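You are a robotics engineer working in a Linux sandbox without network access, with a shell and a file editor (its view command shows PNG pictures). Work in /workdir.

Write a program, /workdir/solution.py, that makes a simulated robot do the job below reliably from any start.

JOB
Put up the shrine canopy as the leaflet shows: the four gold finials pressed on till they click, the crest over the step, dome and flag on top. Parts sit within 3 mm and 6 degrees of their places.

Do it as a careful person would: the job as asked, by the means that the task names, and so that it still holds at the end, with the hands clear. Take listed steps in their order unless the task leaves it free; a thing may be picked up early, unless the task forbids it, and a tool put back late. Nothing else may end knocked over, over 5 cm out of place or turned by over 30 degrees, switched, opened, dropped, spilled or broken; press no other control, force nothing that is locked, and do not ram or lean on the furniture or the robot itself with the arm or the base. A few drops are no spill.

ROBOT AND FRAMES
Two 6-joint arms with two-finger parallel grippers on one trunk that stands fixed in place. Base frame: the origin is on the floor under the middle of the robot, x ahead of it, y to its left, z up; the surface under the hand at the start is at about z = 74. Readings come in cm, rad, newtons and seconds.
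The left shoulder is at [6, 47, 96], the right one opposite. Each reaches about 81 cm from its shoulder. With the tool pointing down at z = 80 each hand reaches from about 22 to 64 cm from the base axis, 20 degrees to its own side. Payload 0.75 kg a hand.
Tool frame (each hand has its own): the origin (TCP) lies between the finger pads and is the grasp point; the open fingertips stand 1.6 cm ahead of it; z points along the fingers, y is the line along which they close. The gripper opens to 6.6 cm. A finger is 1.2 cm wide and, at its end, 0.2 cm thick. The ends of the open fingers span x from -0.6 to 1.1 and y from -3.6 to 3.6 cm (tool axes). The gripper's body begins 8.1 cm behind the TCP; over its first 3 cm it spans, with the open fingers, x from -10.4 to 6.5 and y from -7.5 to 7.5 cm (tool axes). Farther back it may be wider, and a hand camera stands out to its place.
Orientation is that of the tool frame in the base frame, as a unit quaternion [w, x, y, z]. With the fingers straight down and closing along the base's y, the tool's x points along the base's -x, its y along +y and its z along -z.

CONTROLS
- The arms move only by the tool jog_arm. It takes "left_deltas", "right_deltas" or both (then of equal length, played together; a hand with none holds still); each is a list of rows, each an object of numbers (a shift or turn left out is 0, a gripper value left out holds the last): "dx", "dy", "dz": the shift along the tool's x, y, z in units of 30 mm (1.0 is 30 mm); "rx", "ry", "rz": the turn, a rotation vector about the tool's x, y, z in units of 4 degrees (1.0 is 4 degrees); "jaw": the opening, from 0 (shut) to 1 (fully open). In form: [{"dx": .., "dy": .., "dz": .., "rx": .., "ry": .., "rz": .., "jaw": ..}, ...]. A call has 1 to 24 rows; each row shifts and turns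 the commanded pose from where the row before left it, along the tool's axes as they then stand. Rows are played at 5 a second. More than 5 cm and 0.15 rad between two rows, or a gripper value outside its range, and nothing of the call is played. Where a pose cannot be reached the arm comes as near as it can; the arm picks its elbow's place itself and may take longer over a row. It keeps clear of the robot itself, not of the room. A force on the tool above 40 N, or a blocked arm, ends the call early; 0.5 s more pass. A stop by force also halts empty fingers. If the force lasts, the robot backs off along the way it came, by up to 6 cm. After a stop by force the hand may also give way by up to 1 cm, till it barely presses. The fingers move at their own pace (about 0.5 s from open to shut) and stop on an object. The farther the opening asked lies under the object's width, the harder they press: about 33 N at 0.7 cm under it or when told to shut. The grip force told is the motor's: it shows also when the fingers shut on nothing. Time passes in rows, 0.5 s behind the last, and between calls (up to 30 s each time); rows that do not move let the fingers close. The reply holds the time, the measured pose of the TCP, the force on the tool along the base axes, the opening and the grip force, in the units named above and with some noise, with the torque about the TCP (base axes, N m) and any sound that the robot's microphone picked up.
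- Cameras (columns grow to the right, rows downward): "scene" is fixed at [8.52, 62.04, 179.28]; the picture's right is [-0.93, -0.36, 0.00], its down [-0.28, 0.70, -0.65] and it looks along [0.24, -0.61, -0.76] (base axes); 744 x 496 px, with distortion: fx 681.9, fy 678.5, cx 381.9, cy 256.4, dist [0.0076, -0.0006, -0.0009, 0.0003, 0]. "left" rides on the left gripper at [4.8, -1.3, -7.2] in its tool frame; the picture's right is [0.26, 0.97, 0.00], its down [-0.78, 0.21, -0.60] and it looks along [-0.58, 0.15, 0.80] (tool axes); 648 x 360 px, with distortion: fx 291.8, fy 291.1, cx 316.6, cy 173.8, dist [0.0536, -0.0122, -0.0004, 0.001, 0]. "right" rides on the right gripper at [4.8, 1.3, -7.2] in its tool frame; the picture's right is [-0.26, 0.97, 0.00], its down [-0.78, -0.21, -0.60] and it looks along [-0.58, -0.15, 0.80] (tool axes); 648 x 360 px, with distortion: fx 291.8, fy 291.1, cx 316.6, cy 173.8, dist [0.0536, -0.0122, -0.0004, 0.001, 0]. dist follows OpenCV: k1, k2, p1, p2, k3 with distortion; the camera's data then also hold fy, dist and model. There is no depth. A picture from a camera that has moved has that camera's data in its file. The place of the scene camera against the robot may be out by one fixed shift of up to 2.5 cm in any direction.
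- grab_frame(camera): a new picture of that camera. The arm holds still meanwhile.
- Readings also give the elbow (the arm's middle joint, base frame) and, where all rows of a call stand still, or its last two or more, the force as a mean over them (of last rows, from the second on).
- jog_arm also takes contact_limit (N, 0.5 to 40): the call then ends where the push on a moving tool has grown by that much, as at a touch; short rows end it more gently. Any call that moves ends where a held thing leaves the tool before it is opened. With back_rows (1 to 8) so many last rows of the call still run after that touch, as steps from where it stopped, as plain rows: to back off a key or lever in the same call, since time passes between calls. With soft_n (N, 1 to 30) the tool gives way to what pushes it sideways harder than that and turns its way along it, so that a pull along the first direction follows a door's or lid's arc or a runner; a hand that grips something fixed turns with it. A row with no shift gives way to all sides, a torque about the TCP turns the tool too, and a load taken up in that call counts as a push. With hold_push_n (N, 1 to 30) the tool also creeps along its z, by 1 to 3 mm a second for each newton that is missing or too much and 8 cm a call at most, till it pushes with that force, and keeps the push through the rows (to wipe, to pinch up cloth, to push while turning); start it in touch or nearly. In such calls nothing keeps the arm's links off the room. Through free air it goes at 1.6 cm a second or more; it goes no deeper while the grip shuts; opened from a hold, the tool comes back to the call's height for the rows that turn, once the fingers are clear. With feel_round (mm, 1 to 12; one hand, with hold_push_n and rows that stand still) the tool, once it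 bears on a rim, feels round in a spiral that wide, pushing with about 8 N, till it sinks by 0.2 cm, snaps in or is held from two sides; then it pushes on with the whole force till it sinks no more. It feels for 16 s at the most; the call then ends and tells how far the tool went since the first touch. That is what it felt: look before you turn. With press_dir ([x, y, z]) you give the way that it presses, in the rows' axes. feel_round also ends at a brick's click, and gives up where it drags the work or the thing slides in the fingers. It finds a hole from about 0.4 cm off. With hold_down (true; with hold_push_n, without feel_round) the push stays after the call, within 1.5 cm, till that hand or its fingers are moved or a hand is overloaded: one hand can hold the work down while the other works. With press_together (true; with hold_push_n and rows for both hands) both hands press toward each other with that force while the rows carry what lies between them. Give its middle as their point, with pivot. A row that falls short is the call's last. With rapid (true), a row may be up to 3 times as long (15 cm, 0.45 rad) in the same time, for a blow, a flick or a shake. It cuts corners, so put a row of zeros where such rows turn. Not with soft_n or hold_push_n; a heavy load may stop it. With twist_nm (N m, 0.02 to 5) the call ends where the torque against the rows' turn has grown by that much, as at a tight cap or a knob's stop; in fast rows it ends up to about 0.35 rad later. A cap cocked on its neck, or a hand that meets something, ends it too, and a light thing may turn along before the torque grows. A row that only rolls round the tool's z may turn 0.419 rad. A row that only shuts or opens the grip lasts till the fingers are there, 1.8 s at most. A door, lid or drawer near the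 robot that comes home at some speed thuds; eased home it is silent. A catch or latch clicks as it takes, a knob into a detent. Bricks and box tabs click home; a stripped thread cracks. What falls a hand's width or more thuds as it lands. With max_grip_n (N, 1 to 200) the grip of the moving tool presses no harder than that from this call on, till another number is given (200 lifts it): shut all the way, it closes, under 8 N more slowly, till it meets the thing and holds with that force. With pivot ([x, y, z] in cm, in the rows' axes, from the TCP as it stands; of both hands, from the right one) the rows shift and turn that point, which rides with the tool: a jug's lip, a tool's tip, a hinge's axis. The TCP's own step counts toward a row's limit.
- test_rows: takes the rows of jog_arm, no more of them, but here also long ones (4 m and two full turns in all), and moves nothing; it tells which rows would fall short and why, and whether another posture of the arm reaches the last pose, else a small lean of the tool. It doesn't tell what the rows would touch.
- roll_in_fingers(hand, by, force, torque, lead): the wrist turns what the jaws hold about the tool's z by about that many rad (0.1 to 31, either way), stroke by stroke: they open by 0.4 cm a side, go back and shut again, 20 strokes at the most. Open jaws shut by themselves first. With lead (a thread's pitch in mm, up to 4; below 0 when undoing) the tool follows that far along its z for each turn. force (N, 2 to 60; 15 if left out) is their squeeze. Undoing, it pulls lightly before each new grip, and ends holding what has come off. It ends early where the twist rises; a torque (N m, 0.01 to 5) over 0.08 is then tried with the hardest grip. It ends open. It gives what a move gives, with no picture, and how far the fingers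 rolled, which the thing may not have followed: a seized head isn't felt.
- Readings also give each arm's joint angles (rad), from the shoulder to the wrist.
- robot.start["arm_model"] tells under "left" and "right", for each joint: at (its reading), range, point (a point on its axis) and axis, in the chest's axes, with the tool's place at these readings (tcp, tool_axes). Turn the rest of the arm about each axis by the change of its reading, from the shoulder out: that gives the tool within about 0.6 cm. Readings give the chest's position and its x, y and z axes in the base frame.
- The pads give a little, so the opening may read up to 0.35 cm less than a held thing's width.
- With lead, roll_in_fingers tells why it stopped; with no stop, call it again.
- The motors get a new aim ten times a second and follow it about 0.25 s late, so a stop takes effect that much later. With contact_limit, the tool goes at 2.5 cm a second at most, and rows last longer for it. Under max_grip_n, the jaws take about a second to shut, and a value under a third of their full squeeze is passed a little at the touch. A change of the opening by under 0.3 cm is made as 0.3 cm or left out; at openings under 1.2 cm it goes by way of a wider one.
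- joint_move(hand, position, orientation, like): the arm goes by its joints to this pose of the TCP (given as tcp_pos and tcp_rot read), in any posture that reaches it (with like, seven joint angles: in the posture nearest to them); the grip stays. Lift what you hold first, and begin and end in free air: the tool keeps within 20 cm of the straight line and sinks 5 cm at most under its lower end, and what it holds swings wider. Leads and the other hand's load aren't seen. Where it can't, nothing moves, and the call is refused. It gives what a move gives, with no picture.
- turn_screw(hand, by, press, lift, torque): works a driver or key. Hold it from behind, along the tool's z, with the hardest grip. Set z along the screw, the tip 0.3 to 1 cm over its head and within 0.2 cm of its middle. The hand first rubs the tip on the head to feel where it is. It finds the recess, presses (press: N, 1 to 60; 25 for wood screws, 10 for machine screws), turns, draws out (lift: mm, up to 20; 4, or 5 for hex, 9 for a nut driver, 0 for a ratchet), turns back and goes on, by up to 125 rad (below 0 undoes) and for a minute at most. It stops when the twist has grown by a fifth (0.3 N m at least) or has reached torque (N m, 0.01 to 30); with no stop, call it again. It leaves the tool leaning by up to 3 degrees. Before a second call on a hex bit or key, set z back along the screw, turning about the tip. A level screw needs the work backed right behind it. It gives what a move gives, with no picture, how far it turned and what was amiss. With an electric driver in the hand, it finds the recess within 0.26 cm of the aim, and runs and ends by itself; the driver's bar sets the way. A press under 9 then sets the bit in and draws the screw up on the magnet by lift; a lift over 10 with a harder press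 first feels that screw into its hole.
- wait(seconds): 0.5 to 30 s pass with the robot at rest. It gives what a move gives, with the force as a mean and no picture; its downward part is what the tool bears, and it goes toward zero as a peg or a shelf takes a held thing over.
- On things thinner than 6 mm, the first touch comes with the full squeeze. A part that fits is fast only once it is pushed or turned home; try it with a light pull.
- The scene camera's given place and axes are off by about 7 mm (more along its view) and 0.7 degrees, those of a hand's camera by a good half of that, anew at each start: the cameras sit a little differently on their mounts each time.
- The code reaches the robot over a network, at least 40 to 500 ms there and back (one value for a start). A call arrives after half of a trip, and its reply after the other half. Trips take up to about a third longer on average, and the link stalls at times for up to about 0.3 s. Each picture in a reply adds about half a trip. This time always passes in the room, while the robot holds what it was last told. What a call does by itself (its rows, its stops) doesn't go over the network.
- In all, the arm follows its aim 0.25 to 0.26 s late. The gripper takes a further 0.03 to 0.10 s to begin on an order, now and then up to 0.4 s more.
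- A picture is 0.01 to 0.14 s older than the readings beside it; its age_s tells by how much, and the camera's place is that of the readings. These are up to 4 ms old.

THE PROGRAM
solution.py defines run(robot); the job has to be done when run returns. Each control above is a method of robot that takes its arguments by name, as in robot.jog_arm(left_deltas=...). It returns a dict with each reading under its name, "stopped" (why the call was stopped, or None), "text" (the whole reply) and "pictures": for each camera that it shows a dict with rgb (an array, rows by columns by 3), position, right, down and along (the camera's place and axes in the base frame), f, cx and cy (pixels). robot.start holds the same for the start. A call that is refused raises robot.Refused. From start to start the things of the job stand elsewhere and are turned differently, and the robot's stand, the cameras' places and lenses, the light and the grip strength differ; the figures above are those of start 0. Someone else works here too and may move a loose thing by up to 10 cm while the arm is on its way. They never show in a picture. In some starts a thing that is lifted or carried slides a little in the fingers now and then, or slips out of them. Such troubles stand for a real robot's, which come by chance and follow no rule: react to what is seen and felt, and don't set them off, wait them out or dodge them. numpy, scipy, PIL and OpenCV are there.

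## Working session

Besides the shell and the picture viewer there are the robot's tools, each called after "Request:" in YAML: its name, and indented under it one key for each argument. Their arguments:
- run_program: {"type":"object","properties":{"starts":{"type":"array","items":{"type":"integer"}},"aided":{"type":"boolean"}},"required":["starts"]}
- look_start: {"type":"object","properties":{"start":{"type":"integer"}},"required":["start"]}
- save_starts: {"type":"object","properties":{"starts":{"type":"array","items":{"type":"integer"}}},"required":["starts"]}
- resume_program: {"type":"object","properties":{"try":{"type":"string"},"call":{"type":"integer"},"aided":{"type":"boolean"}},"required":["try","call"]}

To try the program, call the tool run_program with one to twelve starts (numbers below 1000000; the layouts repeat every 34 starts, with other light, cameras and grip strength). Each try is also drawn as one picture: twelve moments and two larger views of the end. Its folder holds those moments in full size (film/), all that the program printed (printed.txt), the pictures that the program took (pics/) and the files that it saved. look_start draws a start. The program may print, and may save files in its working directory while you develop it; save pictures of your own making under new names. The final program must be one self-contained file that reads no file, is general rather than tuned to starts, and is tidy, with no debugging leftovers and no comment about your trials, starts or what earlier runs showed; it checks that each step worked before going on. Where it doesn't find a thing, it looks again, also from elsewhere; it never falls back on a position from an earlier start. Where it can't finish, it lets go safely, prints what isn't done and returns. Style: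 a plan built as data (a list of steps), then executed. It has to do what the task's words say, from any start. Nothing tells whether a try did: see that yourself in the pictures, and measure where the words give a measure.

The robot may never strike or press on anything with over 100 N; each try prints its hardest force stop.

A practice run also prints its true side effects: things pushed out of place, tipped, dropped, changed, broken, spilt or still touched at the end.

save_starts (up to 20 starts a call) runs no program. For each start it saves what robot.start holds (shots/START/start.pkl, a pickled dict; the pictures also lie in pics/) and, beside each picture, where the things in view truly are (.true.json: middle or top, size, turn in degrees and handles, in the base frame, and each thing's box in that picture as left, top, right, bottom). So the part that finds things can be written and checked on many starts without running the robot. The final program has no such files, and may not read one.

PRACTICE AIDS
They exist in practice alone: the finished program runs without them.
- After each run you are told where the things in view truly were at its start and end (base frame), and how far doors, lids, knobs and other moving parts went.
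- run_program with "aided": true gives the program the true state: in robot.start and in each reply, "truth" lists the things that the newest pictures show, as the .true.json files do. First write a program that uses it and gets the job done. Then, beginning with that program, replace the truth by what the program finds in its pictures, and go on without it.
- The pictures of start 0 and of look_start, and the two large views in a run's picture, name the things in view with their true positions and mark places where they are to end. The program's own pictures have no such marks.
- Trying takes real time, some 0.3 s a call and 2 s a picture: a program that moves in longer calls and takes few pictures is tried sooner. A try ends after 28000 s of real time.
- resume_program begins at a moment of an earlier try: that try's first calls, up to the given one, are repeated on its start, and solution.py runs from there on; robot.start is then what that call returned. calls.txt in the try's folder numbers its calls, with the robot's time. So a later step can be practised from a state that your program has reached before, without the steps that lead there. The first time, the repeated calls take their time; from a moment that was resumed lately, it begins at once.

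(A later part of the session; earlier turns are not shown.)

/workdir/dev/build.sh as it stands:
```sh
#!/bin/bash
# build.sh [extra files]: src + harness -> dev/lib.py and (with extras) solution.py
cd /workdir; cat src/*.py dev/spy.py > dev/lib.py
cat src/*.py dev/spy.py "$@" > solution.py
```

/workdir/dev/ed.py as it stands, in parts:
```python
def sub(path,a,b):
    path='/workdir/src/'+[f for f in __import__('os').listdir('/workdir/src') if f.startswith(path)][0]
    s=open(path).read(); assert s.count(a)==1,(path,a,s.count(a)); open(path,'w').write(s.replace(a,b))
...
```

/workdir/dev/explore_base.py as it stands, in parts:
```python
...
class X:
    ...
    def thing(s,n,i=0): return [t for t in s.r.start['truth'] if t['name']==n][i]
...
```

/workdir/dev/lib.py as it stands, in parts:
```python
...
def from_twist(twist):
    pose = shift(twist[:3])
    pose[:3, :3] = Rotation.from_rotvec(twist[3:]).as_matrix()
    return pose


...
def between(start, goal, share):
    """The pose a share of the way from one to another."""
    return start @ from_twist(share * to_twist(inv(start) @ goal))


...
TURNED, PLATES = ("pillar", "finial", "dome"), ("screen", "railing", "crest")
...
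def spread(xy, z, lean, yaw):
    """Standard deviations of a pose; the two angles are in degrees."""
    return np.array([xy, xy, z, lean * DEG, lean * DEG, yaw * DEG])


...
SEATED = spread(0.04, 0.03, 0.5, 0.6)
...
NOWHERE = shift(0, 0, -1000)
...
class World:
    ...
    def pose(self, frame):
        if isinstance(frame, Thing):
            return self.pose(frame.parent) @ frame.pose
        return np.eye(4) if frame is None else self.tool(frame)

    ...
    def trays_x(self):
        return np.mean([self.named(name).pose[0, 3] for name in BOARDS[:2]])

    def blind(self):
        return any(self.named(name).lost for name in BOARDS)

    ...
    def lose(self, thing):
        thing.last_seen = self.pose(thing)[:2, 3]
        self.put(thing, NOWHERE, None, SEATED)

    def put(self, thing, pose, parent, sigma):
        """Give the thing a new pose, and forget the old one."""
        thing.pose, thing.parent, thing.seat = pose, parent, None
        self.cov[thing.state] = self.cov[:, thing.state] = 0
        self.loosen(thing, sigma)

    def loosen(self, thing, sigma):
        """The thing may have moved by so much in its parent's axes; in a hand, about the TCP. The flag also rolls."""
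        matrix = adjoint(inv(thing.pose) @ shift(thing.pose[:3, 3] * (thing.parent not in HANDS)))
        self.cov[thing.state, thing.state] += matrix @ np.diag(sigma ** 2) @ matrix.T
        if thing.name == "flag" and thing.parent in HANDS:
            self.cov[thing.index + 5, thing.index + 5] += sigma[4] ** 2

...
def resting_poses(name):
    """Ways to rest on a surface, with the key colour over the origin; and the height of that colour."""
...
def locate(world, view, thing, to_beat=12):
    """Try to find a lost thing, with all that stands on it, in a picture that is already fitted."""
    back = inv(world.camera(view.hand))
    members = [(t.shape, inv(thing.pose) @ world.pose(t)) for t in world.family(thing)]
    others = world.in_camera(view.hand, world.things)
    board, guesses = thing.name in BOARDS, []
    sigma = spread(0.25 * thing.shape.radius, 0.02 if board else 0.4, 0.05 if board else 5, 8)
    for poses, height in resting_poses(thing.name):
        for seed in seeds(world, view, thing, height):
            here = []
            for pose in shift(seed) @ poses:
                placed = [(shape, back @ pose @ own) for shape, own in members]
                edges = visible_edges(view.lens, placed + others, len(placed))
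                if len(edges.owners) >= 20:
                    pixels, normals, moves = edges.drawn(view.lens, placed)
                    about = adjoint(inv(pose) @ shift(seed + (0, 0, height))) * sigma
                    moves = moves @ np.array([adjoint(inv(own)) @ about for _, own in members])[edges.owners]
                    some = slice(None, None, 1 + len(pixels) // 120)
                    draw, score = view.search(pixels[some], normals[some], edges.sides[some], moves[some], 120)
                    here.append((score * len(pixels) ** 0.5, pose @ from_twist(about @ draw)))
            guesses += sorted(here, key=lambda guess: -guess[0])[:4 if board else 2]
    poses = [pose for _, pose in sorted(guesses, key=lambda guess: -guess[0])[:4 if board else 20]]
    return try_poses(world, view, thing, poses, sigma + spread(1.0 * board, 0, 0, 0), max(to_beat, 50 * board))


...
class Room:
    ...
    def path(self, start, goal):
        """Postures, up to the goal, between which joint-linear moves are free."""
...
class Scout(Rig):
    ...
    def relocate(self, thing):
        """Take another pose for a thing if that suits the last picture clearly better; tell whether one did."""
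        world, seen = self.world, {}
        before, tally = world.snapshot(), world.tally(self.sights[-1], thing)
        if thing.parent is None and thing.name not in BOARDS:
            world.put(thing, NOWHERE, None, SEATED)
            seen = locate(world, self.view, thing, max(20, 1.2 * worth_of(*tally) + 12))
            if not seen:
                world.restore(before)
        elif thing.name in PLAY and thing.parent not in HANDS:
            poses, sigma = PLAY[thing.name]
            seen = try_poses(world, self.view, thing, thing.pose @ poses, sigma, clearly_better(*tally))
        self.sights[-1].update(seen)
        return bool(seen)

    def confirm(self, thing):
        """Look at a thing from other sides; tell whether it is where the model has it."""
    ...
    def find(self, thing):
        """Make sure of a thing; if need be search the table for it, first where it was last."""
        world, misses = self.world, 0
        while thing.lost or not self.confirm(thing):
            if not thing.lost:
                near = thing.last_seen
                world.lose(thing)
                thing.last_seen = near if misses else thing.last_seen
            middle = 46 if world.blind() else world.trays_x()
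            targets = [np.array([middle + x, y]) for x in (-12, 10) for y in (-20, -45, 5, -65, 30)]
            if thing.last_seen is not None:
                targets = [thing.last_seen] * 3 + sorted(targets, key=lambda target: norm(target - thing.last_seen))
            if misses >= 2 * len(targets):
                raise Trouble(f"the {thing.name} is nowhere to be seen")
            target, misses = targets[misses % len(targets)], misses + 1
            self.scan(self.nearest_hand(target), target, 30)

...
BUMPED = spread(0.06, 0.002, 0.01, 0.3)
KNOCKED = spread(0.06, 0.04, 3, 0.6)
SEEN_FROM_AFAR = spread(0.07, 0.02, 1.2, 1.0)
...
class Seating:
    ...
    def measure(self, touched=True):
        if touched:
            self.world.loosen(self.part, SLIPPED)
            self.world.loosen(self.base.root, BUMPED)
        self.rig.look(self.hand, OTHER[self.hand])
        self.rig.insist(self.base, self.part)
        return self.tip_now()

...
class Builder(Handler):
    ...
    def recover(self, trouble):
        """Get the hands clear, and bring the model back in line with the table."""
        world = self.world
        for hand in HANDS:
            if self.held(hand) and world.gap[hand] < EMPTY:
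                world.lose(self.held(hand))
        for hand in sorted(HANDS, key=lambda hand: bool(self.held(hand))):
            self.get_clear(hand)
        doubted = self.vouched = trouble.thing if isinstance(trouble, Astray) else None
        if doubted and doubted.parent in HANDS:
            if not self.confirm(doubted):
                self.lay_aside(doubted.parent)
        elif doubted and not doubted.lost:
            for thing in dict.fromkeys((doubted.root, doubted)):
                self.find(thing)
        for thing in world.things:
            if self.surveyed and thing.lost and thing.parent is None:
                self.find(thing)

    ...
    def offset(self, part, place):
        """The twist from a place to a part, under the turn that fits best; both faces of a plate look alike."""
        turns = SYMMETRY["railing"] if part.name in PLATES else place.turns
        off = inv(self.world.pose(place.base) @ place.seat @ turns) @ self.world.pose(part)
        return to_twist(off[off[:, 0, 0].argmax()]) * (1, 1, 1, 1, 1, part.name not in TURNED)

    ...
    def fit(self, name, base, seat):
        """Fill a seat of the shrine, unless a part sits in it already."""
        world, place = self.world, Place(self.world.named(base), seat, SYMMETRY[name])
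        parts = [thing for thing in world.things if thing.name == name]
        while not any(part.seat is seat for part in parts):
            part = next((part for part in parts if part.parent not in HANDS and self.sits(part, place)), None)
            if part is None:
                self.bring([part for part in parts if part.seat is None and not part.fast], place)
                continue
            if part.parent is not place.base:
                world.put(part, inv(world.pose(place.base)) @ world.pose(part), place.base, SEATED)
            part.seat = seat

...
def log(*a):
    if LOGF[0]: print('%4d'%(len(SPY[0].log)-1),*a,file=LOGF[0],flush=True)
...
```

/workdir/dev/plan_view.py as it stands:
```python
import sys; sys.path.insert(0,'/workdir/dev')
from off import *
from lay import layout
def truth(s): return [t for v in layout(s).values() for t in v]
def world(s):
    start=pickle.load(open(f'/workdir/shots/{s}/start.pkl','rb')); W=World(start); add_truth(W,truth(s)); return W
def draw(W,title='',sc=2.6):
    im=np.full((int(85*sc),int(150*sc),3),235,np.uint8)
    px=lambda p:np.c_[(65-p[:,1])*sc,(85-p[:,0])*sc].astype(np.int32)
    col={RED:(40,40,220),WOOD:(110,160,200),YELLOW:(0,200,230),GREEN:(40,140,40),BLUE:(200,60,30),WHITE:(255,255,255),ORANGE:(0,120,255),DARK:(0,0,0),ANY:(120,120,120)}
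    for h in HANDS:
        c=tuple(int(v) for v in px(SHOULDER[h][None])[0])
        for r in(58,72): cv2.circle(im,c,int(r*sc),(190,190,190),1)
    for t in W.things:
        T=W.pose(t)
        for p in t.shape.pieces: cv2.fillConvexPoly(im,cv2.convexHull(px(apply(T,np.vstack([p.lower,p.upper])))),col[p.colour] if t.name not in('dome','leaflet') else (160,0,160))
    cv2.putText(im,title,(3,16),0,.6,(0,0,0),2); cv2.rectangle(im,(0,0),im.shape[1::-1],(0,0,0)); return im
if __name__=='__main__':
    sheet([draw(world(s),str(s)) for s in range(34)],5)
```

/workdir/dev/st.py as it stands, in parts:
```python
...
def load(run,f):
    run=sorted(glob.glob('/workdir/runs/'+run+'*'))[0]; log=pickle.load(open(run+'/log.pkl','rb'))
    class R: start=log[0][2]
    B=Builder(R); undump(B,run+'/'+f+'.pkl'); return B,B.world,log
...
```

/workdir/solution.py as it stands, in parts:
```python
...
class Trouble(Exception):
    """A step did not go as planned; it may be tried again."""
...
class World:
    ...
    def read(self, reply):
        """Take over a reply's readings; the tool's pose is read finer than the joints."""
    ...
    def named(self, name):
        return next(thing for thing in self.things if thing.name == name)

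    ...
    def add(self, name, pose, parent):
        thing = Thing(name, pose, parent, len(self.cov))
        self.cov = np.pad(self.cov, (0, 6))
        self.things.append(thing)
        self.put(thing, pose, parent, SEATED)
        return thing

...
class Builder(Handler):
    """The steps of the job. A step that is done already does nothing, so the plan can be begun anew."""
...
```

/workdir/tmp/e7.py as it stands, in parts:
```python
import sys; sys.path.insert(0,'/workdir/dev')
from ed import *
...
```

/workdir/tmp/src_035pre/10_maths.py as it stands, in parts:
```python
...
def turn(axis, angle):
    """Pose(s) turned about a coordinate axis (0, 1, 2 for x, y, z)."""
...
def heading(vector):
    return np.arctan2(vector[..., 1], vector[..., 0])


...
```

```bash
cd /workdir && cp -r src tmp/src_036 && cat > tmp/e8.py <<'EOF'
import sys; sys.path.insert(0,'/workdir/dev')
from ed import *
# 1: a round part keeps the turn of its seat
sub('90','''                world.put(part, inv(world.pose(place.base)) @ world.pose(part), place.base, SEATED)
''','''                world.put(part, seat @ from_twist(self.offset(part, place)) if name in TURNED
                          else inv(world.pose(place.base)) @ world.pose(part), place.base, SEATED)
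''')
# 2: seated parts have play
sub('85','''            self.world.loosen(self.base.root, BUMPED)
''','''            for thing in dict.fromkeys((self.base.root, self.base)):
                self.world.loosen(thing, BUMPED)
''')
sub('90','''        elif doubted and not doubted.lost:
''','''        elif doubted and not doubted.lost:
            if doubted.parent is not None:
                world.loosen(doubted, SHAKEN)
''')
sub('80','''KNOCKED = spread''','''SHAKEN = spread(0.1, 0.02, 1, 0.5)
KNOCKED = spread''')
# 3: the last pose is tried again
sub('40','''thing.last_seen = self.pose(thing)[:2, 3]''','''thing.last_seen = self.pose(thing)''')
sub('65','''            world.put(thing, NOWHERE, None, SEATED)
            seen = locate''','''            world.lose(thing)
            seen = locate''')
between('65','''        world, misses = self.world, 0
''','''            if misses >= 2''','''        world, misses = self.world, 0
        last = thing.last_seen if thing.lost else world.pose(thing)
        while thing.lost or not self.confirm(thing):
            if not thing.lost:
                world.lose(thing)
            thing.last_seen = last
            middle = 46 if world.blind() else world.trays_x()
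            targets = [np.array([middle + x, y]) for x in (-12, 10) for y in (-20, -45, 5, -65, 30)]
            if last is not None:
                targets = [last[:2, 3]] * 3 + sorted(targets, key=lambda target: norm(target - last[:2, 3]))
''')
sub('45','''    for poses, height in resting_poses(thing.name):
        for seed''','''    for poses, height in resting_poses(thing.name):
        if thing.name == "roof":  # Its front and back look much alike, and it is not apt to have turned round.
            poses = poses[poses[:, :3, 0] @ thing.last_seen[:3, 0] > 0]
        for seed''')
sub('45','''[:4 if board else 20]]
''','''[:4 if board else 20]]
    poses += [thing.last_seen] * (thing.last_seen is not None)
''')
EOF
python3 tmp/e8.py && grep -n "last_seen" src/*.py dev/*.py | grep -v lib.py; grep -n "TURNED =\|^SYMMETRY" -A3 src/20_shapes.py src/70_grasps.py | head -30; cat dev/spy.py; cat dev/x_bias.py
```

```text
src/40_world.py:32:    last_seen: np.ndarray = None
src/40_world.py:165:        thing.last_seen = self.pose(thing)
src/45_finding.py:107:            poses = poses[poses[:, :3, 0] @ thing.last_seen[:3, 0] > 0]
src/45_finding.py:122:    poses += [thing.last_seen] * (thing.last_seen is not None)
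src/65_scout.py:100:        last = thing.last_seen if thing.lost else world.pose(thing)
src/65_scout.py:104:            thing.last_seen = last
src/70_grasps.py:34:SYMMETRY = {name: turn(2, np.array(ROUND if name in TURNED else FACES if name == "railing" else (0,)) * DEG)
src/70_grasps.py-35-            for name in GRASP_FAMILIES}
src/70_grasps.py-36-# How deep each part goes into its seat.
src/70_grasps.py-37-DEPTH = {"plinth": 0, "screen": 1.4, "railing": 1.4, "pillar": 1.4, "roof": 2.0,


# ---- development harness (never part of the final program)
import pickle, time, os, traceback, sys
np.set_printoptions(precision=2, suppress=True, linewidth=200)
LOGF=[None]; SPY=[None]; STEPS=set()
def log(*a):
    if LOGF[0]: print('%4d'%(len(SPY[0].log)-1),*a,file=LOGF[0],flush=True)
class Spy:
    def __init__(s, robot):
        s.r = robot; s.start = robot.start; s.Refused = robot.Refused; s.log = [('start', {}, robot.start)]; s.last = robot.start; s.snaps=[]; s.truth=robot.start.get('truth')
    def __getattr__(s, name):
        def call(**k):
            try: rep = getattr(s.r, name)(**k)
            except s.Refused as e:
                s.log.append((name, k, {'refused': str(e)})); log('REFUSED', name, e); raise
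            slim = dict(rep); slim['pictures'] = {c: {a: b for a, b in p.items() if a != 'rgb'} for c, p in rep.get('pictures', {}).items()}
            s.log.append((name, k, slim)); s.truth=rep.get('truth')
            if 'clock' in rep:
                s.last = rep
                if tail(rep): log('TEXT', name, tail(rep)[:260])
            return rep
        return call
def tail(rep): return ' | '.join(l for l in rep['text'].split('\n') if not l.startswith(('left_', 'right_', 'chest', 'clock')) and 'joints allow' not in l and not l.startswith('stops so far') and ' mean' not in l[:40])
def seen(R,t): return ' '.join('%d/%d'%tuple(R.world.tally(s,t)) for s in R.sights)
def true_finial(R,part):
    p=R.world.pose(part)[:3,3]; T=SPY[0] and SPY[0].truth
    return [(t['centre'],t['tilt']) for t in T or [] if part.name in t['name'] and norm(np.array(t['centre'][:2])-p[:2])<3]
def true_near(goal):
    T=SPY[0] and SPY[0].truth
    return [(t['centre'],t['tilt']) for t in T or [] if 'finial' in t['name'] and norm(np.array(t['centre'][:2])-goal[:2,3])<4]
def log_step(R,at):
    if at not in STEPS and SPY[0]:
        STEPS.add(at); W=R.world
        log('==',PLAN[at][0],'t',SPY[0].last.get('clock'),'cpu %.0f'%time.process_time())
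        if at==1: log([(n,W.named(n).pose[:3,3],round(np.degrees(heading(W.named(n).pose[:,0])))) for n in KIT])
        if LOGF[0]: dump(R,'state_%d.pkl'%at)
def log_trouble(R):
    tb=traceback.extract_tb(sys.exc_info()[2]); log('!! TROUBLE',sys.exc_info()[1],'|',' '.join(f.name for f in tb[1:]))
    if LOGF[0]: dump(R,'trouble_%d.pkl'%(len(SPY[0].log)-1))
def dump(R,path):
    W=R.world; ix=lambda p:W.things.index(p) if isinstance(p,Thing) else p
    pickle.dump(dict(joints=W.joints,gap=W.gap,errors=W.errors,measured_at=W.measured_at,cov=W.cov.astype(np.float32),things=[(t.pose,ix(t.parent),t.seat) for t in W.things],
        rig={k:v for k,v in R.__dict__.items() if k in('aim','backdrop','visited','width','drawn','surveyed','tray_home','setbacks')}),open(path,'wb'))
def undump(R,path):
    d=pickle.load(open(path,'rb')); W=R.world
    for k in('joints','gap','errors','measured_at'): setattr(W,k,d[k])
    W.cov=d['cov'].astype(float)
    seats=[a[2] for _,_,a in PLAN if len(a)==3]
    for t,(p,par,seat) in zip(W.things,d['things']): t.pose,t.parent,t.seat=p,W.things[par] if isinstance(par,int) else par,None if seat is None else min(seats,key=lambda s:norm(s-seat))
    R.__dict__.update(d['rig'])
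_update=World.update
def _recorded(W,view):
    out=_update(W,view); r=SPY[0]
    if r: r.snaps.append(dict(call=len(r.log)-1,hand=view.hand,joints=dict(W.joints),gap=dict(W.gap),errors={h:e.copy() for h,e in W.errors.items()},measured_at=dict(W.measured_at),things=[(t.name,W.pose(t),out.get(t,(0,0))) for t in W.things]))
    return out
World.update=_recorded
def after(cls,name,fn):
    old=getattr(cls,name)
    def new(s,*a,**k):
        out=old(s,*a,**k)
        if LOGF[0]:
            try: fn(s,out,*a,**k)
            except Exception as e: log('LOGFAIL',name,repr(e))
        return out
    setattr(cls,name,new)
def before(cls,name,fn):
    old=getattr(cls,name)
    def new(s,*a,**k):
        if LOGF[0]:
            try: fn(s,*a,**k)
            except Exception as e: log('LOGFAIL',name,repr(e))
        return old(s,*a,**k)
    setattr(cls,name,new)
D6=(1,1,1,57,57,57)
after(Rig,'glide',lambda s,o,hand,goal,step=1,pivot=0,push=0: push>10 and log('      press',push,tail(s.reply),to_twist(inv(goal)@s.world.tool(hand))*D6,s.reply[hand+'_contact_force'],s.world.gap[hand],true_near(goal)))
after(Scout,'relocate',lambda s,o,t: o and log('   relocated',t.name,s.world.tally(s.sights[-1],t),s.world.pose(t)[:3,3],lean_of(t.pose)*57))
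after(Scout,'confirm',lambda s,o,t: log('   confirm',t.name,o,seen(s,t),s.world.pose(t)[:3,3],'rel',None if t.parent is None else to_twist(t.pose)*D6))
after(Handler,'close_in',lambda s,o,hand,goal,back: log('      close',back,o,(inv(s.world.tool(hand))@goal@shift(0,0,-back))[:3,3],s.reply[hand+'_contact_force']))
before(Handler,'pick',lambda s,hand,part,lean,i: log(part.name,hand,i,np.degrees(lean_of(grasps_of(part.name).tools[i]@DOWN)).round(),grasps_of(part.name).tools[i][:3,3]))
for _n in('pull_nearer','set_down','draw'): before(Handler,_n,lambda s,*a,_n=_n: log('  ',_n,getattr(a[0],'name',a[0])))
after(Handler,'hand_over',lambda s,o,g,part,*a: log('   hand_over',g,part.name,o,seen(s,part)))
after(Builder,'best_hand',lambda s,o,part,*a: log('   best hand',part.name,o))
after(Builder,'seat',lambda s,o,part,place,spin: log('   seated',s.offset(part,place)*D6,seen(s,part),true_finial(s,part)))
_insist=Rig.insist
def _ins(s,*things):
    f=sys._getframe(1)
    if f.f_code.co_name=='measure':
        q=f.f_locals['self']; log('   tip',q.tip_now(),'rot',np.degrees(to_twist(inv(q.world.pose(q.base)@q.seat)@q.world.pose(q.part))[3:]),s.reply.get(q.hand+'_contact_force'),seen(s,q.part),seen(s,q.base),true_finial(s,q.part))
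    elif f.f_code.co_name in('inspect','draw'): log('   insist',[(t.name,seen(s,t),to_twist(t.pose)*D6) for t in things])
    return _insist(s,*things)
Rig.insist=_ins
_follow=follow_in_grip
def follow_in_grip(world,view,part,m,e):
    again=_follow(world,view,part,m,e)
    if again: log('   followed',part.name,(m,e),world.tally(again,part))
    return again
def _step(at,action):
    def go(R,*a):
        log_step(R,at)
        try: return action(R,*a)
        except Exception: log_trouble(R); raise
    return go
PLAN[:]=[(t,_step(k,f),a) for k,(t,f,a) in enumerate(PLAN)]
Builder.recover=_step(0,Builder.recover)
_run=run
def run(robot):
    r=SPY[0]=Spy(robot); LOGF[0]=open('log.txt','w')
    try: _run(r)
    except Exception: traceback.print_exc(); log(traceback.format_exc())
    finally:
        log('END t',r.last.get('clock'),'cpu %.0f'%time.process_time()); pickle.dump(r.log,open('log.pkl','wb')); pickle.dump(r.snaps,open('snaps.pkl','wb'))


# ---- test only: wrong seats, and a roof that has to be laid aside
_init=Seating.__init__; _R=np.random.default_rng(int(time.time()*1000)%100000); _done=set()
def _biased(self,rig,hand,part,base,seat):
    if part.name in('flag','screen','crest','dome') or (part.name in('finial','pillar','railing') and part.name not in _done):
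        _done.add(part.name); a=_R.uniform(0,7); b=np.array([np.cos(a),np.sin(a),0])*(0.24 if part.name=='flag' else 0.3)
        if part.name in PLATES: b=np.array([0,0.2*np.sign(b[1]),0])
        log('BIAS',part.name,b); seat=seat@shift(b)
    _init(self,rig,hand,part,base,seat)
Seating.__init__=_biased
_seat=Builder.seat
def _aside(self,part,place,spin):
    if part.name=='roof' and 'roof' not in _done:
        _done.add('roof'); hand=part.parent; Seating(self,hand,part,place.base,place.seat@spin).approach()
        self.lay_aside(hand,self.routes(part,place)); raise Trouble('TEST roof laid aside')
    _seat(self,part,place,spin)
Builder.seat=_aside
```

```bash
cd /workdir && cat > tmp/e9.py <<'EOF'
import sys; sys.path.insert(0,'/workdir/dev')
from ed import *
sub('90','''                world.put(part, seat @ from_twist(self.offset(part, place)) if name in TURNED
                          else inv(world.pose(place.base)) @ world.pose(part), place.base, SEATED)
''','''                pose = inv(world.pose(place.base)) @ world.pose(part)
                if name in TURNED:  # A round part is taken to face as its base does; the flag's seat goes by that.
                    pose = pose @ turn(2, -heading(pose[:, 0]))
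                world.put(part, pose, place.base, SEATED)
''')
EOF
python3 tmp/e9.py && grep -n "def heading" -A4 src/10_maths.py; grep -n "^TURNED" src/*.py; bash dev/build.sh; sed -n 1,200p dev/mock.py | head -150
```

```text
53:def heading(vector):
54-    return np.arctan2(vector[..., 1], vector[..., 0])
55-
56-
57-def lean_of(pose):
src/20_shapes.py:160:TURNED, PLATES = ("pillar", "finial", "dome"), ("screen", "railing", "crest")
"""mock.py starts...: plays the plan without physics or pictures"""
import sys; sys.path.insert(0,'/workdir/dev')
from plan_view import *
import lib
NOISE=float(os.environ.get('NOISE',1))
def lying_dome(W,s):
    d=[t for t in truth(s) if t['name']=='dome']
    if d and d[0]['tilt']>20:
        d=d[0]; poses,_=list(resting_poses('dome'))[1]
        W.put(W.named('dome'),shift(d['centre'][0],d['centre'][1],TABLE)@turn(2,d['yaw']*DEG)@poses[0],None,SEATED)
    f=[t for t in truth(s) if t['name']=='saffron flag']
    if W.named('flag').lost:
        c=f[0]['centre'] if f else (W.trays_x(),-60,0); W.put(W.named('flag'),shift(c[0],c[1],75.4),None,SEATED)
class Mock(Builder):
    def __init__(s,n):
        s.rng=np.random.default_rng(n); var,n=divmod(n,100)
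        class R: start=pickle.load(open(f'/workdir/shots/{n}/start.pkl','rb'))
        super().__init__(R); add_truth(s.world,truth(n)); lying_dome(s.world,n); s.surveyed=True; s.notes=[]; W=s.world
        f=W.named('flag')
        if var%2 and lean_of(f.pose)>1: c=shift(1.35,0,2.05); f.pose=f.pose@c@turn(2,np.pi)@inv(c)
        s.backdrop=shift(max(W.trays_x()+17,*(W.named(k).pose[0,3]+8 for k in('flag','dome'))),0,TABLE); s.moves=0
        for h in HANDS: W.joints[h]=HOME[h]; s.aim[h]=HOME[h]
    def call(s,*a,**k): pass
    def aims(s,hand,P): return [(p,p) for p in P]
    def swing(s,hand,aim): s.aim[hand]=s.world.joints[hand]=aim; s.moves+=1
    def play(s,hand,aims,pause=1): s.aim[hand]=s.world.joints[hand]=aims[-1]
    def relax(s,hand): pass
    def push_on(s,hand): return 0
    def jaws(s,hand,gap): s.world.gap[hand]=gap if gap else s.want
    def grip(s,hand,part,grasp,width):
        s.want=width-.1; n=s.rng.normal(size=6)*(.1,0,.1,0,1.5*DEG,0)*NOISE; return from_twist(n)@super().grip(hand,part,grasp,width)
    def press(s,hand,goal,pushes):
        s.glide(hand,goal); ok=bool(s.held(hand))!=bool(os.environ.get('SH')); s.snaps+=ok; return ok
    def look(s,*h): s.sights=[{}]
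    def shows(s,t,e=0): return True
    def find(s,t): pass
    def watch(s,*a,**k):
        if not os.environ.get('FAST'): super().watch(*a,**k)
    def pick(s,hand,part,lean,index): s.notes.append('%s%s%d'%(part.name[:2],hand[0].upper(),np.degrees(lean_of(grasps_of(part.name).tools[index]@DOWN)).round())); super().pick(hand,part,lean,index)
    def hand_over(s,*a):
        r=super().hand_over(*a); s.notes.append('>' if r else 'x'); return r
    def draw(s,b,*a): s.notes.append('DRAW-'+b.name[:2]); super().draw(b,*a)
    def set_down(s,*a): s.notes.append('DOWN'); super().set_down(*a)
if os.environ.get('V'): lib.log=lambda *a:any(k in str(a[0]) for k in os.environ['V'].split(',')) and print(*a)
if __name__=='__main__':
  for n in map(int,sys.argv[1:]):
    M=Mock(n); t0=time.process_time(); lib.Builder=lambda r:M; lib.print=lambda *a:(lambda t:t in M.notes or M.notes.append(t))('[%s]'%' '.join(a).replace('no grasp leads from the','nograsp').replace('to its place','')[:60])
    try: lib._run(None)
    except Exception: traceback.print_exc()
    print(n,'cpu %.0f'%(time.process_time()-t0),M.moves,' '.join(M.notes).replace('[The shrine canopy is up.]','OK')[:600],flush=True)
```

```bash
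cd /workdir && cat > dev/x_lose.py <<'EOF'


# ---- test only: seated things are declared lost
_seat2=Builder.seat; _lost=set()
def _loser(self,part,place,spin):
    _seat2(self,part,place,spin)
    victim={'dome':'dome','crest':'roof','flag':'dome','pillar':'plinth','finial':None}.get(part.name)
    if place.base.name in('plinth','roof','dome') and part.name in('dome','crest','flag','pillar','finial') and part.name not in _lost:
        _lost.add(part.name); t=self.world.named(victim) if victim else part
        self.world.lose(t); raise Trouble('TEST lost '+t.name)
Builder.seat=_loser
EOF
bash dev/build.sh && FAST=1 OMP_NUM_THREADS=1 timeout 500 python3 dev/mock.py 3 7 2>&1 | tail -5; bash dev/build.sh dev/x_lose.py; python3 -c "import ast;ast.parse(open('solution.py').read())"
```

```text
3 cpu 56 102 flR90 DOWN DRAW-pl scL60 raR16 raL45 piR45 piL45 piL15 > piL30 roR0 fiR30 fiR45 fiL45 fiL30 crR0 doR0 flR115 > OK
7 cpu 13 105 doR0 DRAW-pl flR90 DOWN DRAW-pa scL45 > raR16 raL45 > piR30 piR45 piR75 piL30 roR0 fiR0 fiR15 fiR30 fiL30 crR0 doR0 flR105 > > OK
```

Request:
run_program:
  starts: [116,117,118,119]
  aided: true

```text
start 116: the program ran to its end; ended at 1423 s after 1095 calls; force stops 0; side effects: none; picture: runs/037_start116/film.png
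truly, at the start (base frame, cm): canopy plinth middle [50.7, -20.5, 75.4], turned -88.0 degrees; pillar middle [51.0, 21.4, 82.4], turned -81.0 degrees; pillar middle [51.9, 15.9, 82.4], turned -81.0 degrees; pillar middle [52.7, 10.4, 82.4], turned -81.0 degrees; pillar middle [53.6, 4.8, 82.4], turned -81.0 degrees; back screen middle [59.2, 14.2, 80.7], turned -81.0 degrees; side railing middle [44.0, 17.9, 77.2], turned -81.0 degrees; side railing middle [45.8, 6.0, 77.2], turned -81.0 degrees; canopy roof middle [53.8, -49.9, 77.7], turned -99.0 degrees; dome middle [33.0, -23.2, 77.1], turned -84.0 degrees; saffron flag middle [27.4, -62.3, 74.5], turned -88.0 degrees; crest middle [38.4, -54.1, 77.6], turned -99.0 degrees; gold finial middle [36.7, 19.2, 77.7], turned -81.0 degrees; gold finial middle [37.5, 13.7, 77.7], turned -81.0 degrees; gold finial middle [38.4, 8.1, 77.7], turned -81.0 degrees; gold finial middle [39.3, 2.6, 77.7], turned -81.0 degrees
truly, at the end (base frame, cm): canopy plinth middle [36.3, -12.5, 75.4], turned -92.0 degrees; pillar middle [43.3, -5.4, 83.2], turned -92.0 degrees; pillar middle [31.5, -5.1, 83.2], turned -106.0 degrees; pillar middle [31.1, -19.8, 83.2], turned -167.0 degrees; pillar middle [42.9, -20.2, 83.2], turned 147.0 degrees; back screen middle [43.1, -12.8, 81.5], turned -92.0 degrees; side railing middle [37.4, -5.1, 78.0], turned -2.0 degrees; side railing middle [37.0, -20.0, 78.0], turned 178.0 degrees; canopy roof middle [37.2, -12.7, 90.7], turned -91.0 degrees; dome middle [37.3, -12.8, 94.3], turned -84.0 degrees; saffron flag middle [37.3, -14.2, 99.5], turned -90.0 degrees; crest middle [30.4, -12.6, 91.6], turned -92.0 degrees; gold finial middle [31.5, -5.1, 91.7], turned -137.0 degrees; gold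 finial middle [31.2, -19.9, 91.7], turned 164.0 degrees; gold finial middle [42.9, -20.2, 91.7], turned -63.0 degrees; gold finial middle [43.3, -5.4, 91.7], turned -60.0 degrees
left railing: the railing does not sit in its place
back right pillar: TEST lost plinth
back right finial: TEST lost finial
crest: TEST lost roof
dome: TEST lost dome
flag: TEST lost dome
The shrine canopy is up.

start 117: the program ran to its end; ended at 1778 s after 1381 calls; force stops 0; side effects: none; picture: runs/037_start117/film.png
truly, at the start (base frame, cm): canopy plinth middle [54.8, -5.0, 75.4], turned -87.0 degrees; pillar middle [55.0, 31.2, 82.4], turned -82.0 degrees; pillar middle [55.8, 25.7, 82.4], turned -82.0 degrees; pillar middle [56.7, 20.1, 82.4], turned -82.0 degrees; pillar middle [57.5, 14.6, 82.4], turned -82.0 degrees; back screen middle [63.2, 23.9, 80.7], turned -82.0 degrees; side railing middle [47.9, 27.8, 77.2], turned -82.0 degrees; side railing middle [49.7, 15.9, 77.2], turned -82.0 degrees; canopy roof middle [58.7, -37.9, 77.7], turned -95.0 degrees; dome middle [57.8, -19.6, 77.1], turned -180.0 degrees; saffron flag middle [38.7, -18.0, 74.4], turned 163.0 degrees; crest middle [43.7, -43.2, 77.6], turned -95.0 degrees; gold finial middle [40.7, 29.1, 77.7], turned -82.0 degrees; gold finial middle [41.5, 23.6, 77.7], turned -82.0 degrees; gold finial middle [42.3, 18.0, 77.7], turned -82.0 degrees; gold finial middle [43.1, 12.5, 77.7], turned -82.0 degrees
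truly, at the end (base frame, cm): canopy plinth middle [40.9, -3.2, 75.4], turned -92.0 degrees; pillar middle [35.7, -10.5, 83.2], turned -119.0 degrees; pillar middle [47.5, -10.9, 83.2], turned -150.0 degrees; back screen middle [47.8, -3.4, 81.5], turned -92.0 degrees; side railing middle [41.6, -10.6, 78.0], turned 178.0 degrees; canopy roof middle [41.9, -3.4, 90.7], turned -92.0 degrees; dome middle [41.9, -3.4, 94.3], turned -145.0 degrees; saffron flag middle [41.9, -4.8, 99.4], turned -89.0 degrees; crest middle [35.0, -3.2, 91.6], turned -92.0 degrees; gold finial middle [47.5, -10.9, 91.7], turned 58.0 degrees; gold finial middle [36.1, 4.3, 91.7], turned -91.0 degrees; gold finial middle [47.9, 3.9, 91.7], turned -93.0 degrees; gold finial middle [35.7, -10.5, 91.7], turned -61.0 degrees; roof board middle [53.7, -37.4, 75.0], turned -95.0 degrees
back right pillar: TEST lost plinth
back right finial: TEST lost finial
crest: TEST lost roof
see that the screen is still upright: the screen is nowhere to be seen
see that the screen is still upright: the screen is nowhere to be seen
dome: TEST lost dome
flag: TEST lost dome
The shrine canopy is up.

start 118: the program ran to its end; ended at 1351 s after 1083 calls; force stops 0; side effects: none; picture: runs/037_start118/film.png
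truly, at the start (base frame, cm): canopy plinth middle [50.0, -3.2, 75.4], turned -88.0 degrees; pillar middle [51.8, 34.6, 82.4], turned -90.0 degrees; pillar middle [51.8, 29.0, 82.4], turned -90.0 degrees; pillar middle [51.8, 23.4, 82.4], turned -90.0 degrees; pillar middle [51.8, 17.8, 82.4], turned -90.0 degrees; back screen middle [58.8, 26.2, 80.7], turned -90.0 degrees; side railing middle [44.3, 32.2, 77.2], turned -90.0 degrees; side railing middle [44.3, 20.2, 77.2], turned -90.0 degrees; canopy roof middle [49.7, -31.5, 77.7], turned -80.0 degrees; dome middle [32.5, -5.9, 77.1], turned -28.0 degrees; saffron flag middle [31.6, -17.3, 74.4], turned -41.0 degrees; crest middle [36.5, -40.5, 77.6], turned -80.0 degrees; gold finial middle [37.3, 34.7, 77.7], turned -90.0 degrees; gold finial middle [37.3, 29.1, 77.7], turned -90.0 degrees; gold finial middle [37.3, 23.5, 77.7], turned -90.0 degrees; gold finial middle [37.3, 17.9, 77.7], turned -90.0 degrees
truly, at the end (base frame, cm): canopy plinth middle [34.6, 0.2, 75.4], turned -91.0 degrees; pillar middle [41.5, 7.4, 83.2], turned -135.0 degrees; pillar middle [29.5, -7.2, 83.2], turned -121.0 degrees; pillar middle [29.7, 7.6, 83.2], turned -121.0 degrees; back screen middle [41.4, 0.1, 81.5], turned -91.0 degrees; side railing middle [35.7, 7.6, 78.0], turned 179.0 degrees; canopy roof middle [35.5, 0.1, 90.7], turned -91.0 degrees; dome middle [35.5, 0.1, 94.3], turned 0.0 degrees; saffron flag middle [35.5, -1.3, 99.4], turned -89.0 degrees; crest middle [28.6, 0.1, 91.6], turned -91.0 degrees; gold finial middle [41.5, 7.4, 91.7], turned -166.0 degrees; gold finial middle [41.3, -7.3, 91.7], turned 134.0 degrees; gold finial middle [29.7, 7.6, 91.7], turned -121.0 degrees; gold finial middle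 [29.5, -7.2, 91.7], turned -75.0 degrees; roof board middle [44.7, -32.4, 75.0], turned -80.0 degrees; pillar board middle [47.8, 26.2, 75.3], turned -90.0 degrees
get the dome out of the way: stopped (right hand): the held thing left the tool; the commanded pose is now the measured one
get the dome out of the way: the dome is not where it was
back right pillar: TEST lost plinth
back right finial: TEST lost finial
crest: TEST lost roof
dome: TEST lost dome
flag: TEST lost dome
The shrine canopy is up.

start 119: the program ran to its end; ended at 1477 s after 1126 calls; force stops 0; side effects: none; picture: runs/037_start119/film.png
truly, at the start (base frame, cm): canopy plinth middle [45.2, -19.7, 75.4], turned -102.0 degrees; pillar middle [47.7, 14.5, 82.4], turned -95.0 degrees; pillar middle [47.3, 8.9, 82.4], turned -95.0 degrees; pillar middle [46.8, 3.3, 82.4], turned -95.0 degrees; pillar middle [46.3, -2.3, 82.4], turned -95.0 degrees; back screen middle [54.0, 5.5, 80.7], turned -95.0 degrees; side railing middle [40.0, 12.7, 77.2], turned -95.0 degrees; side railing middle [39.1, 0.7, 77.2], turned -95.0 degrees; canopy roof middle [47.0, -51.5, 77.7], turned -90.0 degrees; dome middle [28.6, -17.0, 77.1], turned -17.0 degrees; saffron flag middle [31.1, -71.7, 74.4], turned 155.0 degrees; crest middle [32.5, -58.1, 77.6], turned -90.0 degrees; gold finial middle [33.3, 15.7, 77.7], turned -95.0 degrees; gold finial middle [32.8, 10.1, 77.7], turned -95.0 degrees; gold finial middle [32.3, 4.5, 77.7], turned -95.0 degrees; gold finial middle [31.9, -1.1, 77.7], turned -95.0 degrees
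truly, at the end (base frame, cm): canopy plinth middle [32.1, -16.8, 75.4], turned -91.0 degrees; pillar middle [27.2, -9.4, 83.2], turned -123.0 degrees; pillar middle [27.0, -24.2, 83.2], turned 125.0 degrees; pillar middle [38.8, -24.3, 83.2], turned -89.0 degrees; back screen middle [39.0, -16.9, 81.5], turned -91.0 degrees; side railing middle [33.1, -9.4, 78.0], turned -1.0 degrees; side railing middle [33.0, -24.2, 78.0], turned 179.0 degrees; canopy roof middle [33.0, -16.9, 90.7], turned -90.0 degrees; dome middle [33.0, -16.9, 94.3], turned -20.0 degrees; saffron flag middle [33.9, -18.0, 99.4], turned -51.0 degrees; crest middle [26.2, -16.9, 91.6], turned -91.0 degrees; gold finial middle [27.2, -9.4, 91.7], turned -76.0 degrees; gold finial middle [39.0, -9.5, 91.7], turned -119.0 degrees; gold finial middle [38.8, -24.3, 91.7], turned -120.0 degrees; gold finial middle [27.0, -24.2, 91.7], turned 179.0 degrees; roof board middle [42.0, -51.5, 75.0], turned -90.0 degrees
back right pillar: TEST lost plinth
back right finial: TEST lost finial
crest: TEST lost roof
dome: TEST lost dome
flag: TEST lost dome
flag: an arm fell short of its aim
The shrine canopy is up.
```

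```bash
cd /workdir && grep -n "== dome" runs/037_start119/log.txt; awk '/== dome/{f=1} f' runs/037_start119/log.txt | cut -c1-220 | grep -v "close " | tail -70
```

```text
213: 869 == dome t 1103.7 cpu 235
 869 == dome t 1103.7 cpu 235
 869 dome right 30 0.0 [0. 0. 6.]
 891    tip [-0.    0.05  2.93] rot [-0.12 -0.2  -0.33] [-4.3, -4.6, -1.7] 64/81 40/90 141/149 193/251 [([33.1, -16.8, 98.3], 1)]
 894    tip [-0.05  0.12  1.1 ] rot [-0.17  0.05  0.11] [0.2, 1.8, 4.4] 64/81 71/100 185/195 193/259 [([33.1, -16.8, 96.5], 1)]
 900    tip [ 0.01  0.   -0.51] rot [0.03 0.03 0.24] [7.2, 8.6, 2.2] 69/79 66/88 187/200 178/237 [([33.0, -16.9, 94.9], 0)]
 903    tip [ 0.02  0.06 -1.16] rot [ 0.39 -0.07 -0.27] [0.3, 1.8, 8.2] 72/86 52/74 181/194 177/226 [([33.1, -16.9, 94.3], 0)]
 908    seated [-0.02  0.06  0.07  0.36  0.03  0.  ] 77/92 54/73 [([33.1, -16.9, 94.3], 0)]
 908 !! TROUBLE TEST lost dome | fit bring _loser
 929    confirm dome True 74/91 [ 33.12 -16.97  92.54] rel None
 929 == flag t 1190.2 cpu 259
 929 flag right 721 115.0 [0.   1.27 0.36]
 969    hand_over right flag True 56/82 32/46
 981    tip [0.   0.21 2.8 ] rot [ 0.63  0.85 -0.16] [-6.1, 11.6, -1.3] 42/48 52/69 0/0 56/74 [([33.2, -18.5, 103.7], 2)]
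 984    tip [0.1  0.12 1.26] rot [0.23 0.16 0.03] [12.2, -20.2, 2.1] 42/48 43/53 0/0 68/77 [([33.1, -18.6, 102.3], 1)]
 990    tip [ 0.08  0.01 -0.1 ] rot [ 0.89  0.41 -0.74] [4.8, -7.6, 1.9] 40/48 33/41 0/0 56/62 [([33.0, -18.6, 100.9], 1)]
 993    tip [ 0.13  0.03 -0.17] rot [ 1.27 -0.59 -0.98] [9.9, -17.0, 2.7] 40/46 31/41 0/0 55/63 [([33.0, -18.6, 100.8], 1)]
 996    tip [ 0.1   0.1  -0.19] rot [ 1.67 -1.26 -1.42] [10.9, -17.4, 3.8] 42/47 27/34 0/0 55/63 [([33.0, -18.4, 100.9], 2)]
1000    tip [-0.13  0.01  0.96] rot [-0.05 -0.05  0.35] [-9.5, 15.8, -3.2] 42/48 42/56 0/0 67/73 [([33.0, -18.3, 102.0], 1)]
1006    tip [-0.17  0.03 -0.83] rot [0.33 0.22 0.6 ] [2.6, -3.4, 4.2] 37/43 29/41 3/5 50/63 [([33.0, -18.3, 100.1], 1)]
1009    tip [-0.09 -0.04 -1.48] rot [ 0.27  0.17 -0.36] [0.2, -0.9, 4.3] 32/39 15/26 5/9 41/48 [([32.9, -18.5, 99.5], 1)]
1023    confirm flag True 38/62 [ 32.95 -17.03  97.46] rel [-0.1  -0.02  4.9  -0.27  0.44 -0.33]
1023    seated [-0.1  -0.02 -0.1  -0.27  0.44 -0.33] 38/62 [([33.0, -18.3, 99.4], 0)]
1023 !! TROUBLE TEST lost dome | fit bring _loser
1095 REFUSED joint_move it found no way there; nothing moved
1096 REFUSED joint_move it found no way there; nothing moved
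1098 REFUSED joint_move it found no way there; nothing moved
1099 TEXT jog_arm right hand out of reach, approached as far as the arm can: row 2 (row 2: the arm would meet the robot's body; short by 0.7 cm and 0.035 rad)
1099 !! TROUBLE an arm fell short of its aim | recover find scan go_to_best travel swing swing swing play call
1111    confirm dome True 72/121 [ 33.01 -16.96  92.5 ] rel None
1111 == look the shrine over t 1453.6 cpu 329
1118    insist [('plinth', '206/247', array([ 33.02, -16.88,  73.99,   0.16,   0.04, -90.11])), ('roof', '206/247', array([ 0.07,  0.01, 15.05, -0.05, -0.02,  0.02])), ('crest', '0/0', array([ 0.06, -6.76,  1.  ,  0.03, 
1124    insist [('plinth', '285/337', array([ 33.02, -16.88,  73.99,   0.16,   0.04, -90.11])), ('roof', '285/337', array([ 0.07,  0.01, 15.05, -0.06, -0.02,  0.02])), ('crest', '25/25', array([ 0.06, -6.76,  1.  ,  0.03
1126 END t 1476.7 cpu 331
```

```bash
cd /workdir && grep "insist \[('plinth'" runs/037_start119/log.txt | tail -2 | sed 's/array//g'; python3 - <<'EOF'
import pickle
P=pickle.load(open('/workdir/runs/037_start119/log.pkl','rb'))
last=None
for k,(n,a,r) in enumerate(P):
    if k>1015 and r.get('truth'):
        f=[(t['centre'],t['yaw'],t['tilt']) for t in r['truth'] if 'flag' in t['name']]
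        if f and f!=last: print(k,n,a.get('hand',a.get('camera','')),f); last=f
print([ (k,n,a.get('hand',a.get('camera',''))) for k,(n,a,r) in enumerate(P) if k>1022 and n!='wait'])
EOF
cat tmp/z2.py
```

```text
1118    insist [('plinth', '206/247', ([ 33.02, -16.88,  73.99,   0.16,   0.04, -90.11])), ('roof', '206/247', ([ 0.07,  0.01, 15.05, -0.05, -0.02,  0.02])), ('crest', '0/0', ([ 0.06, -6.76,  1.  ,  0.03,  0.17, -0.07])), ('dome', '100/130', ([-0.04, -0.01,  3.46,  0.09,  0.34,  0.05])), ('flag', '35/58', ([-0.03, -0.01,  4.93, -0.32,  0.14, -0.02]))]
1124    insist [('plinth', '285/337', ([ 33.02, -16.88,  73.99,   0.16,   0.04, -90.11])), ('roof', '285/337', ([ 0.07,  0.01, 15.05, -0.06, -0.02,  0.02])), ('crest', '25/25', ([ 0.06, -6.76,  1.  ,  0.03,  0.18, -0.06])), ('dome', '82/121', ([-0.02, -0.01,  3.46,  0.05,  0.36, -0.15])), ('flag', '24/58', ([-0.03, -0.01,  4.93, -0.29,  0.13, -0.22]))]
1016 joint_move left [([33.0, -18.3, 99.4], -90.0, 0)]
1032 joint_move right [([33.5, -18.2, 99.4], -71.0, 0)]
1035 joint_move right [([33.9, -18.0, 99.4], -51.0, 0)]
[(1023, 'grab_frame', 'right'), (1024, 'joint_move', 'right'), (1025, 'joint_move', 'right'), (1027, 'grab_frame', 'right'), (1028, 'joint_move', 'right'), (1030, 'grab_frame', 'right'), (1031, 'joint_move', 'right'), (1032, 'joint_move', 'right'), (1034, 'grab_frame', 'right'), (1035, 'joint_move', 'right'), (1037, 'grab_frame', 'right'), (1038, 'joint_move', 'right'), (1040, 'grab_frame', 'right'), (1041, 'joint_move', 'right'), (1043, 'joint_move', 'left'), (1044, 'joint_move', 'left'), (1046, 'grab_frame', 'left'), (1047, 'joint_move', 'left'), (1048, 'joint_move', 'left'), (1050, 'joint_move', 'right'), (1052, 'grab_frame', 'right'), (1053, 'joint_move', 'right'), (1055, 'joint_move', 'left'), (1057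, 'grab_frame', 'left'), (1058, 'joint_move', 'left'), (1060, 'joint_move', 'right'), (1062, 'grab_frame', 'right'), (1063, 'joint_move', 'right'), (1065, 'joint_move', 'left'), (1067, 'grab_frame', 'left'), (1068, 'joint_move', 'left'), (1070, 'joint_move', 'right'), (1072, 'grab_frame', 'right'), (1073, 'joint_move', 'right'), (1075, 'joint_move', 'left'), (1077, 'grab_frame', 'left'), (1078, 'joint_move', 'left'), (1080, 'joint_move', 'right'), (1082, 'grab_frame', 'right'), (1083, 'joint_move', 'right'), (1084, 'joint_move', 'right'), (1085, 'joint_move', 'right'), (1086, 'joint_move', 'right'), (1088, 'grab_frame', 'right'), (1089, 'joint_move', 'right'), (1091, 'grab_frame', 'right'), (1092, 'joint_move', 'right'), (1094, 'grab_frame', 'right'), (1095, 'joint_move', 'right'), (1096, 'joint_move', 'right'), (1097, 'joint_move', 'right'), (1098, 'joint_move', 'right'), (1099, 'jog_arm', ''), (1100, 'joint_move', 'right'), (1102, 'grab_frame', 'right'), (1103, 'joint_move', 'right'), (1105, 'grab_frame', 'right'), (1106, 'joint_move', 'right'), (1108, 'grab_frame', 'right'), (1109, 'joint_move', 'right'), (1111, 'grab_frame', 'right'), (1112, 'joint_move', 'right'), (1113, 'joint_move', 'right'), (1115, 'joint_move', 'left'), (1116, 'joint_move', 'left'), (1118, 'grab_frame', 'left'), (1119, 'joint_move', 'left'), (1120, 'joint_move', 'left'), (1122, 'joint_move', 'right'), (1124, 'grab_frame', 'right'), (1125, 'joint_move', 'right')]
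"""z2.py run:name[:ix]:call ... zoomed overlays"""
import sys; sys.path.insert(0,'/workdir/dev')
from off import *
ims=[]; C={}
for a in sys.argv[1:]:
    r,name,*ix,k=a.split(':'); run=sorted(glob.glob('/workdir/runs/'+r+'*'),key=len)[0]; k=int(k)
    if run not in C: C[run]=snaps(run)
    log,S,F=C[run]; s=min(S,key=lambda s:abs(s['call']-k)); W,v=restore_snap(log,s,F)
    cand=[(t,u[2]) for t,u in zip(W.things,s['things']) if t.name==name]
    t,sn=cand[int(ix[0])] if ix else max(cand,key=lambda c:c[1][1]-c[1][0])
    P=apply(inv(W.camera(v.hand))@W.pose(t),t.shape.corners); px=np.clip(v.lens.project(P),0,v.lens.size); c=(px.min(0)+px.max(0))/2; r_=max(25,(px.max(0)-px.min(0)).max()/2+10)
    sc=200/r_; M=np.array([[sc,0,200-sc*c[0]],[0,sc,200-sc*c[1]]])
    im=cv2.warpAffine(np.clip(v.image,0,255).astype(np.uint8),M,(400,400),flags=cv2.INTER_CUBIC)
    things=[t]+[u for u in W.things if u is not t and not u.lost]
    placed=W.in_camera(v.hand,things); e=visible_edges(v.lens,placed,1); p,n,m=e.drawn(v.lens,placed)
    off=v.find_edges(p,n,e.sides,np.full(len(p),2.5)) if len(p) else []
    for q,o in zip(p,off): cv2.circle(im,tuple(int(x) for x in M@np.r_[q,1]),2,(0,255,0) if abs(o)<1.2 else (255,0,255),-1)
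    cv2.putText(im,'%s %d %s %s'%(r[4:],s['call'],v.hand,sn),(4,14),0,0.5,(0,255,255),1); ims.append(im)
while len(ims)%4: ims.append(0*ims[0])
cv2.imwrite('/workdir/tmp/m1.png',np.vstack([np.hstack(ims[i:i+4]) for i in range(0,len(ims),4)])[...,::-1])
```

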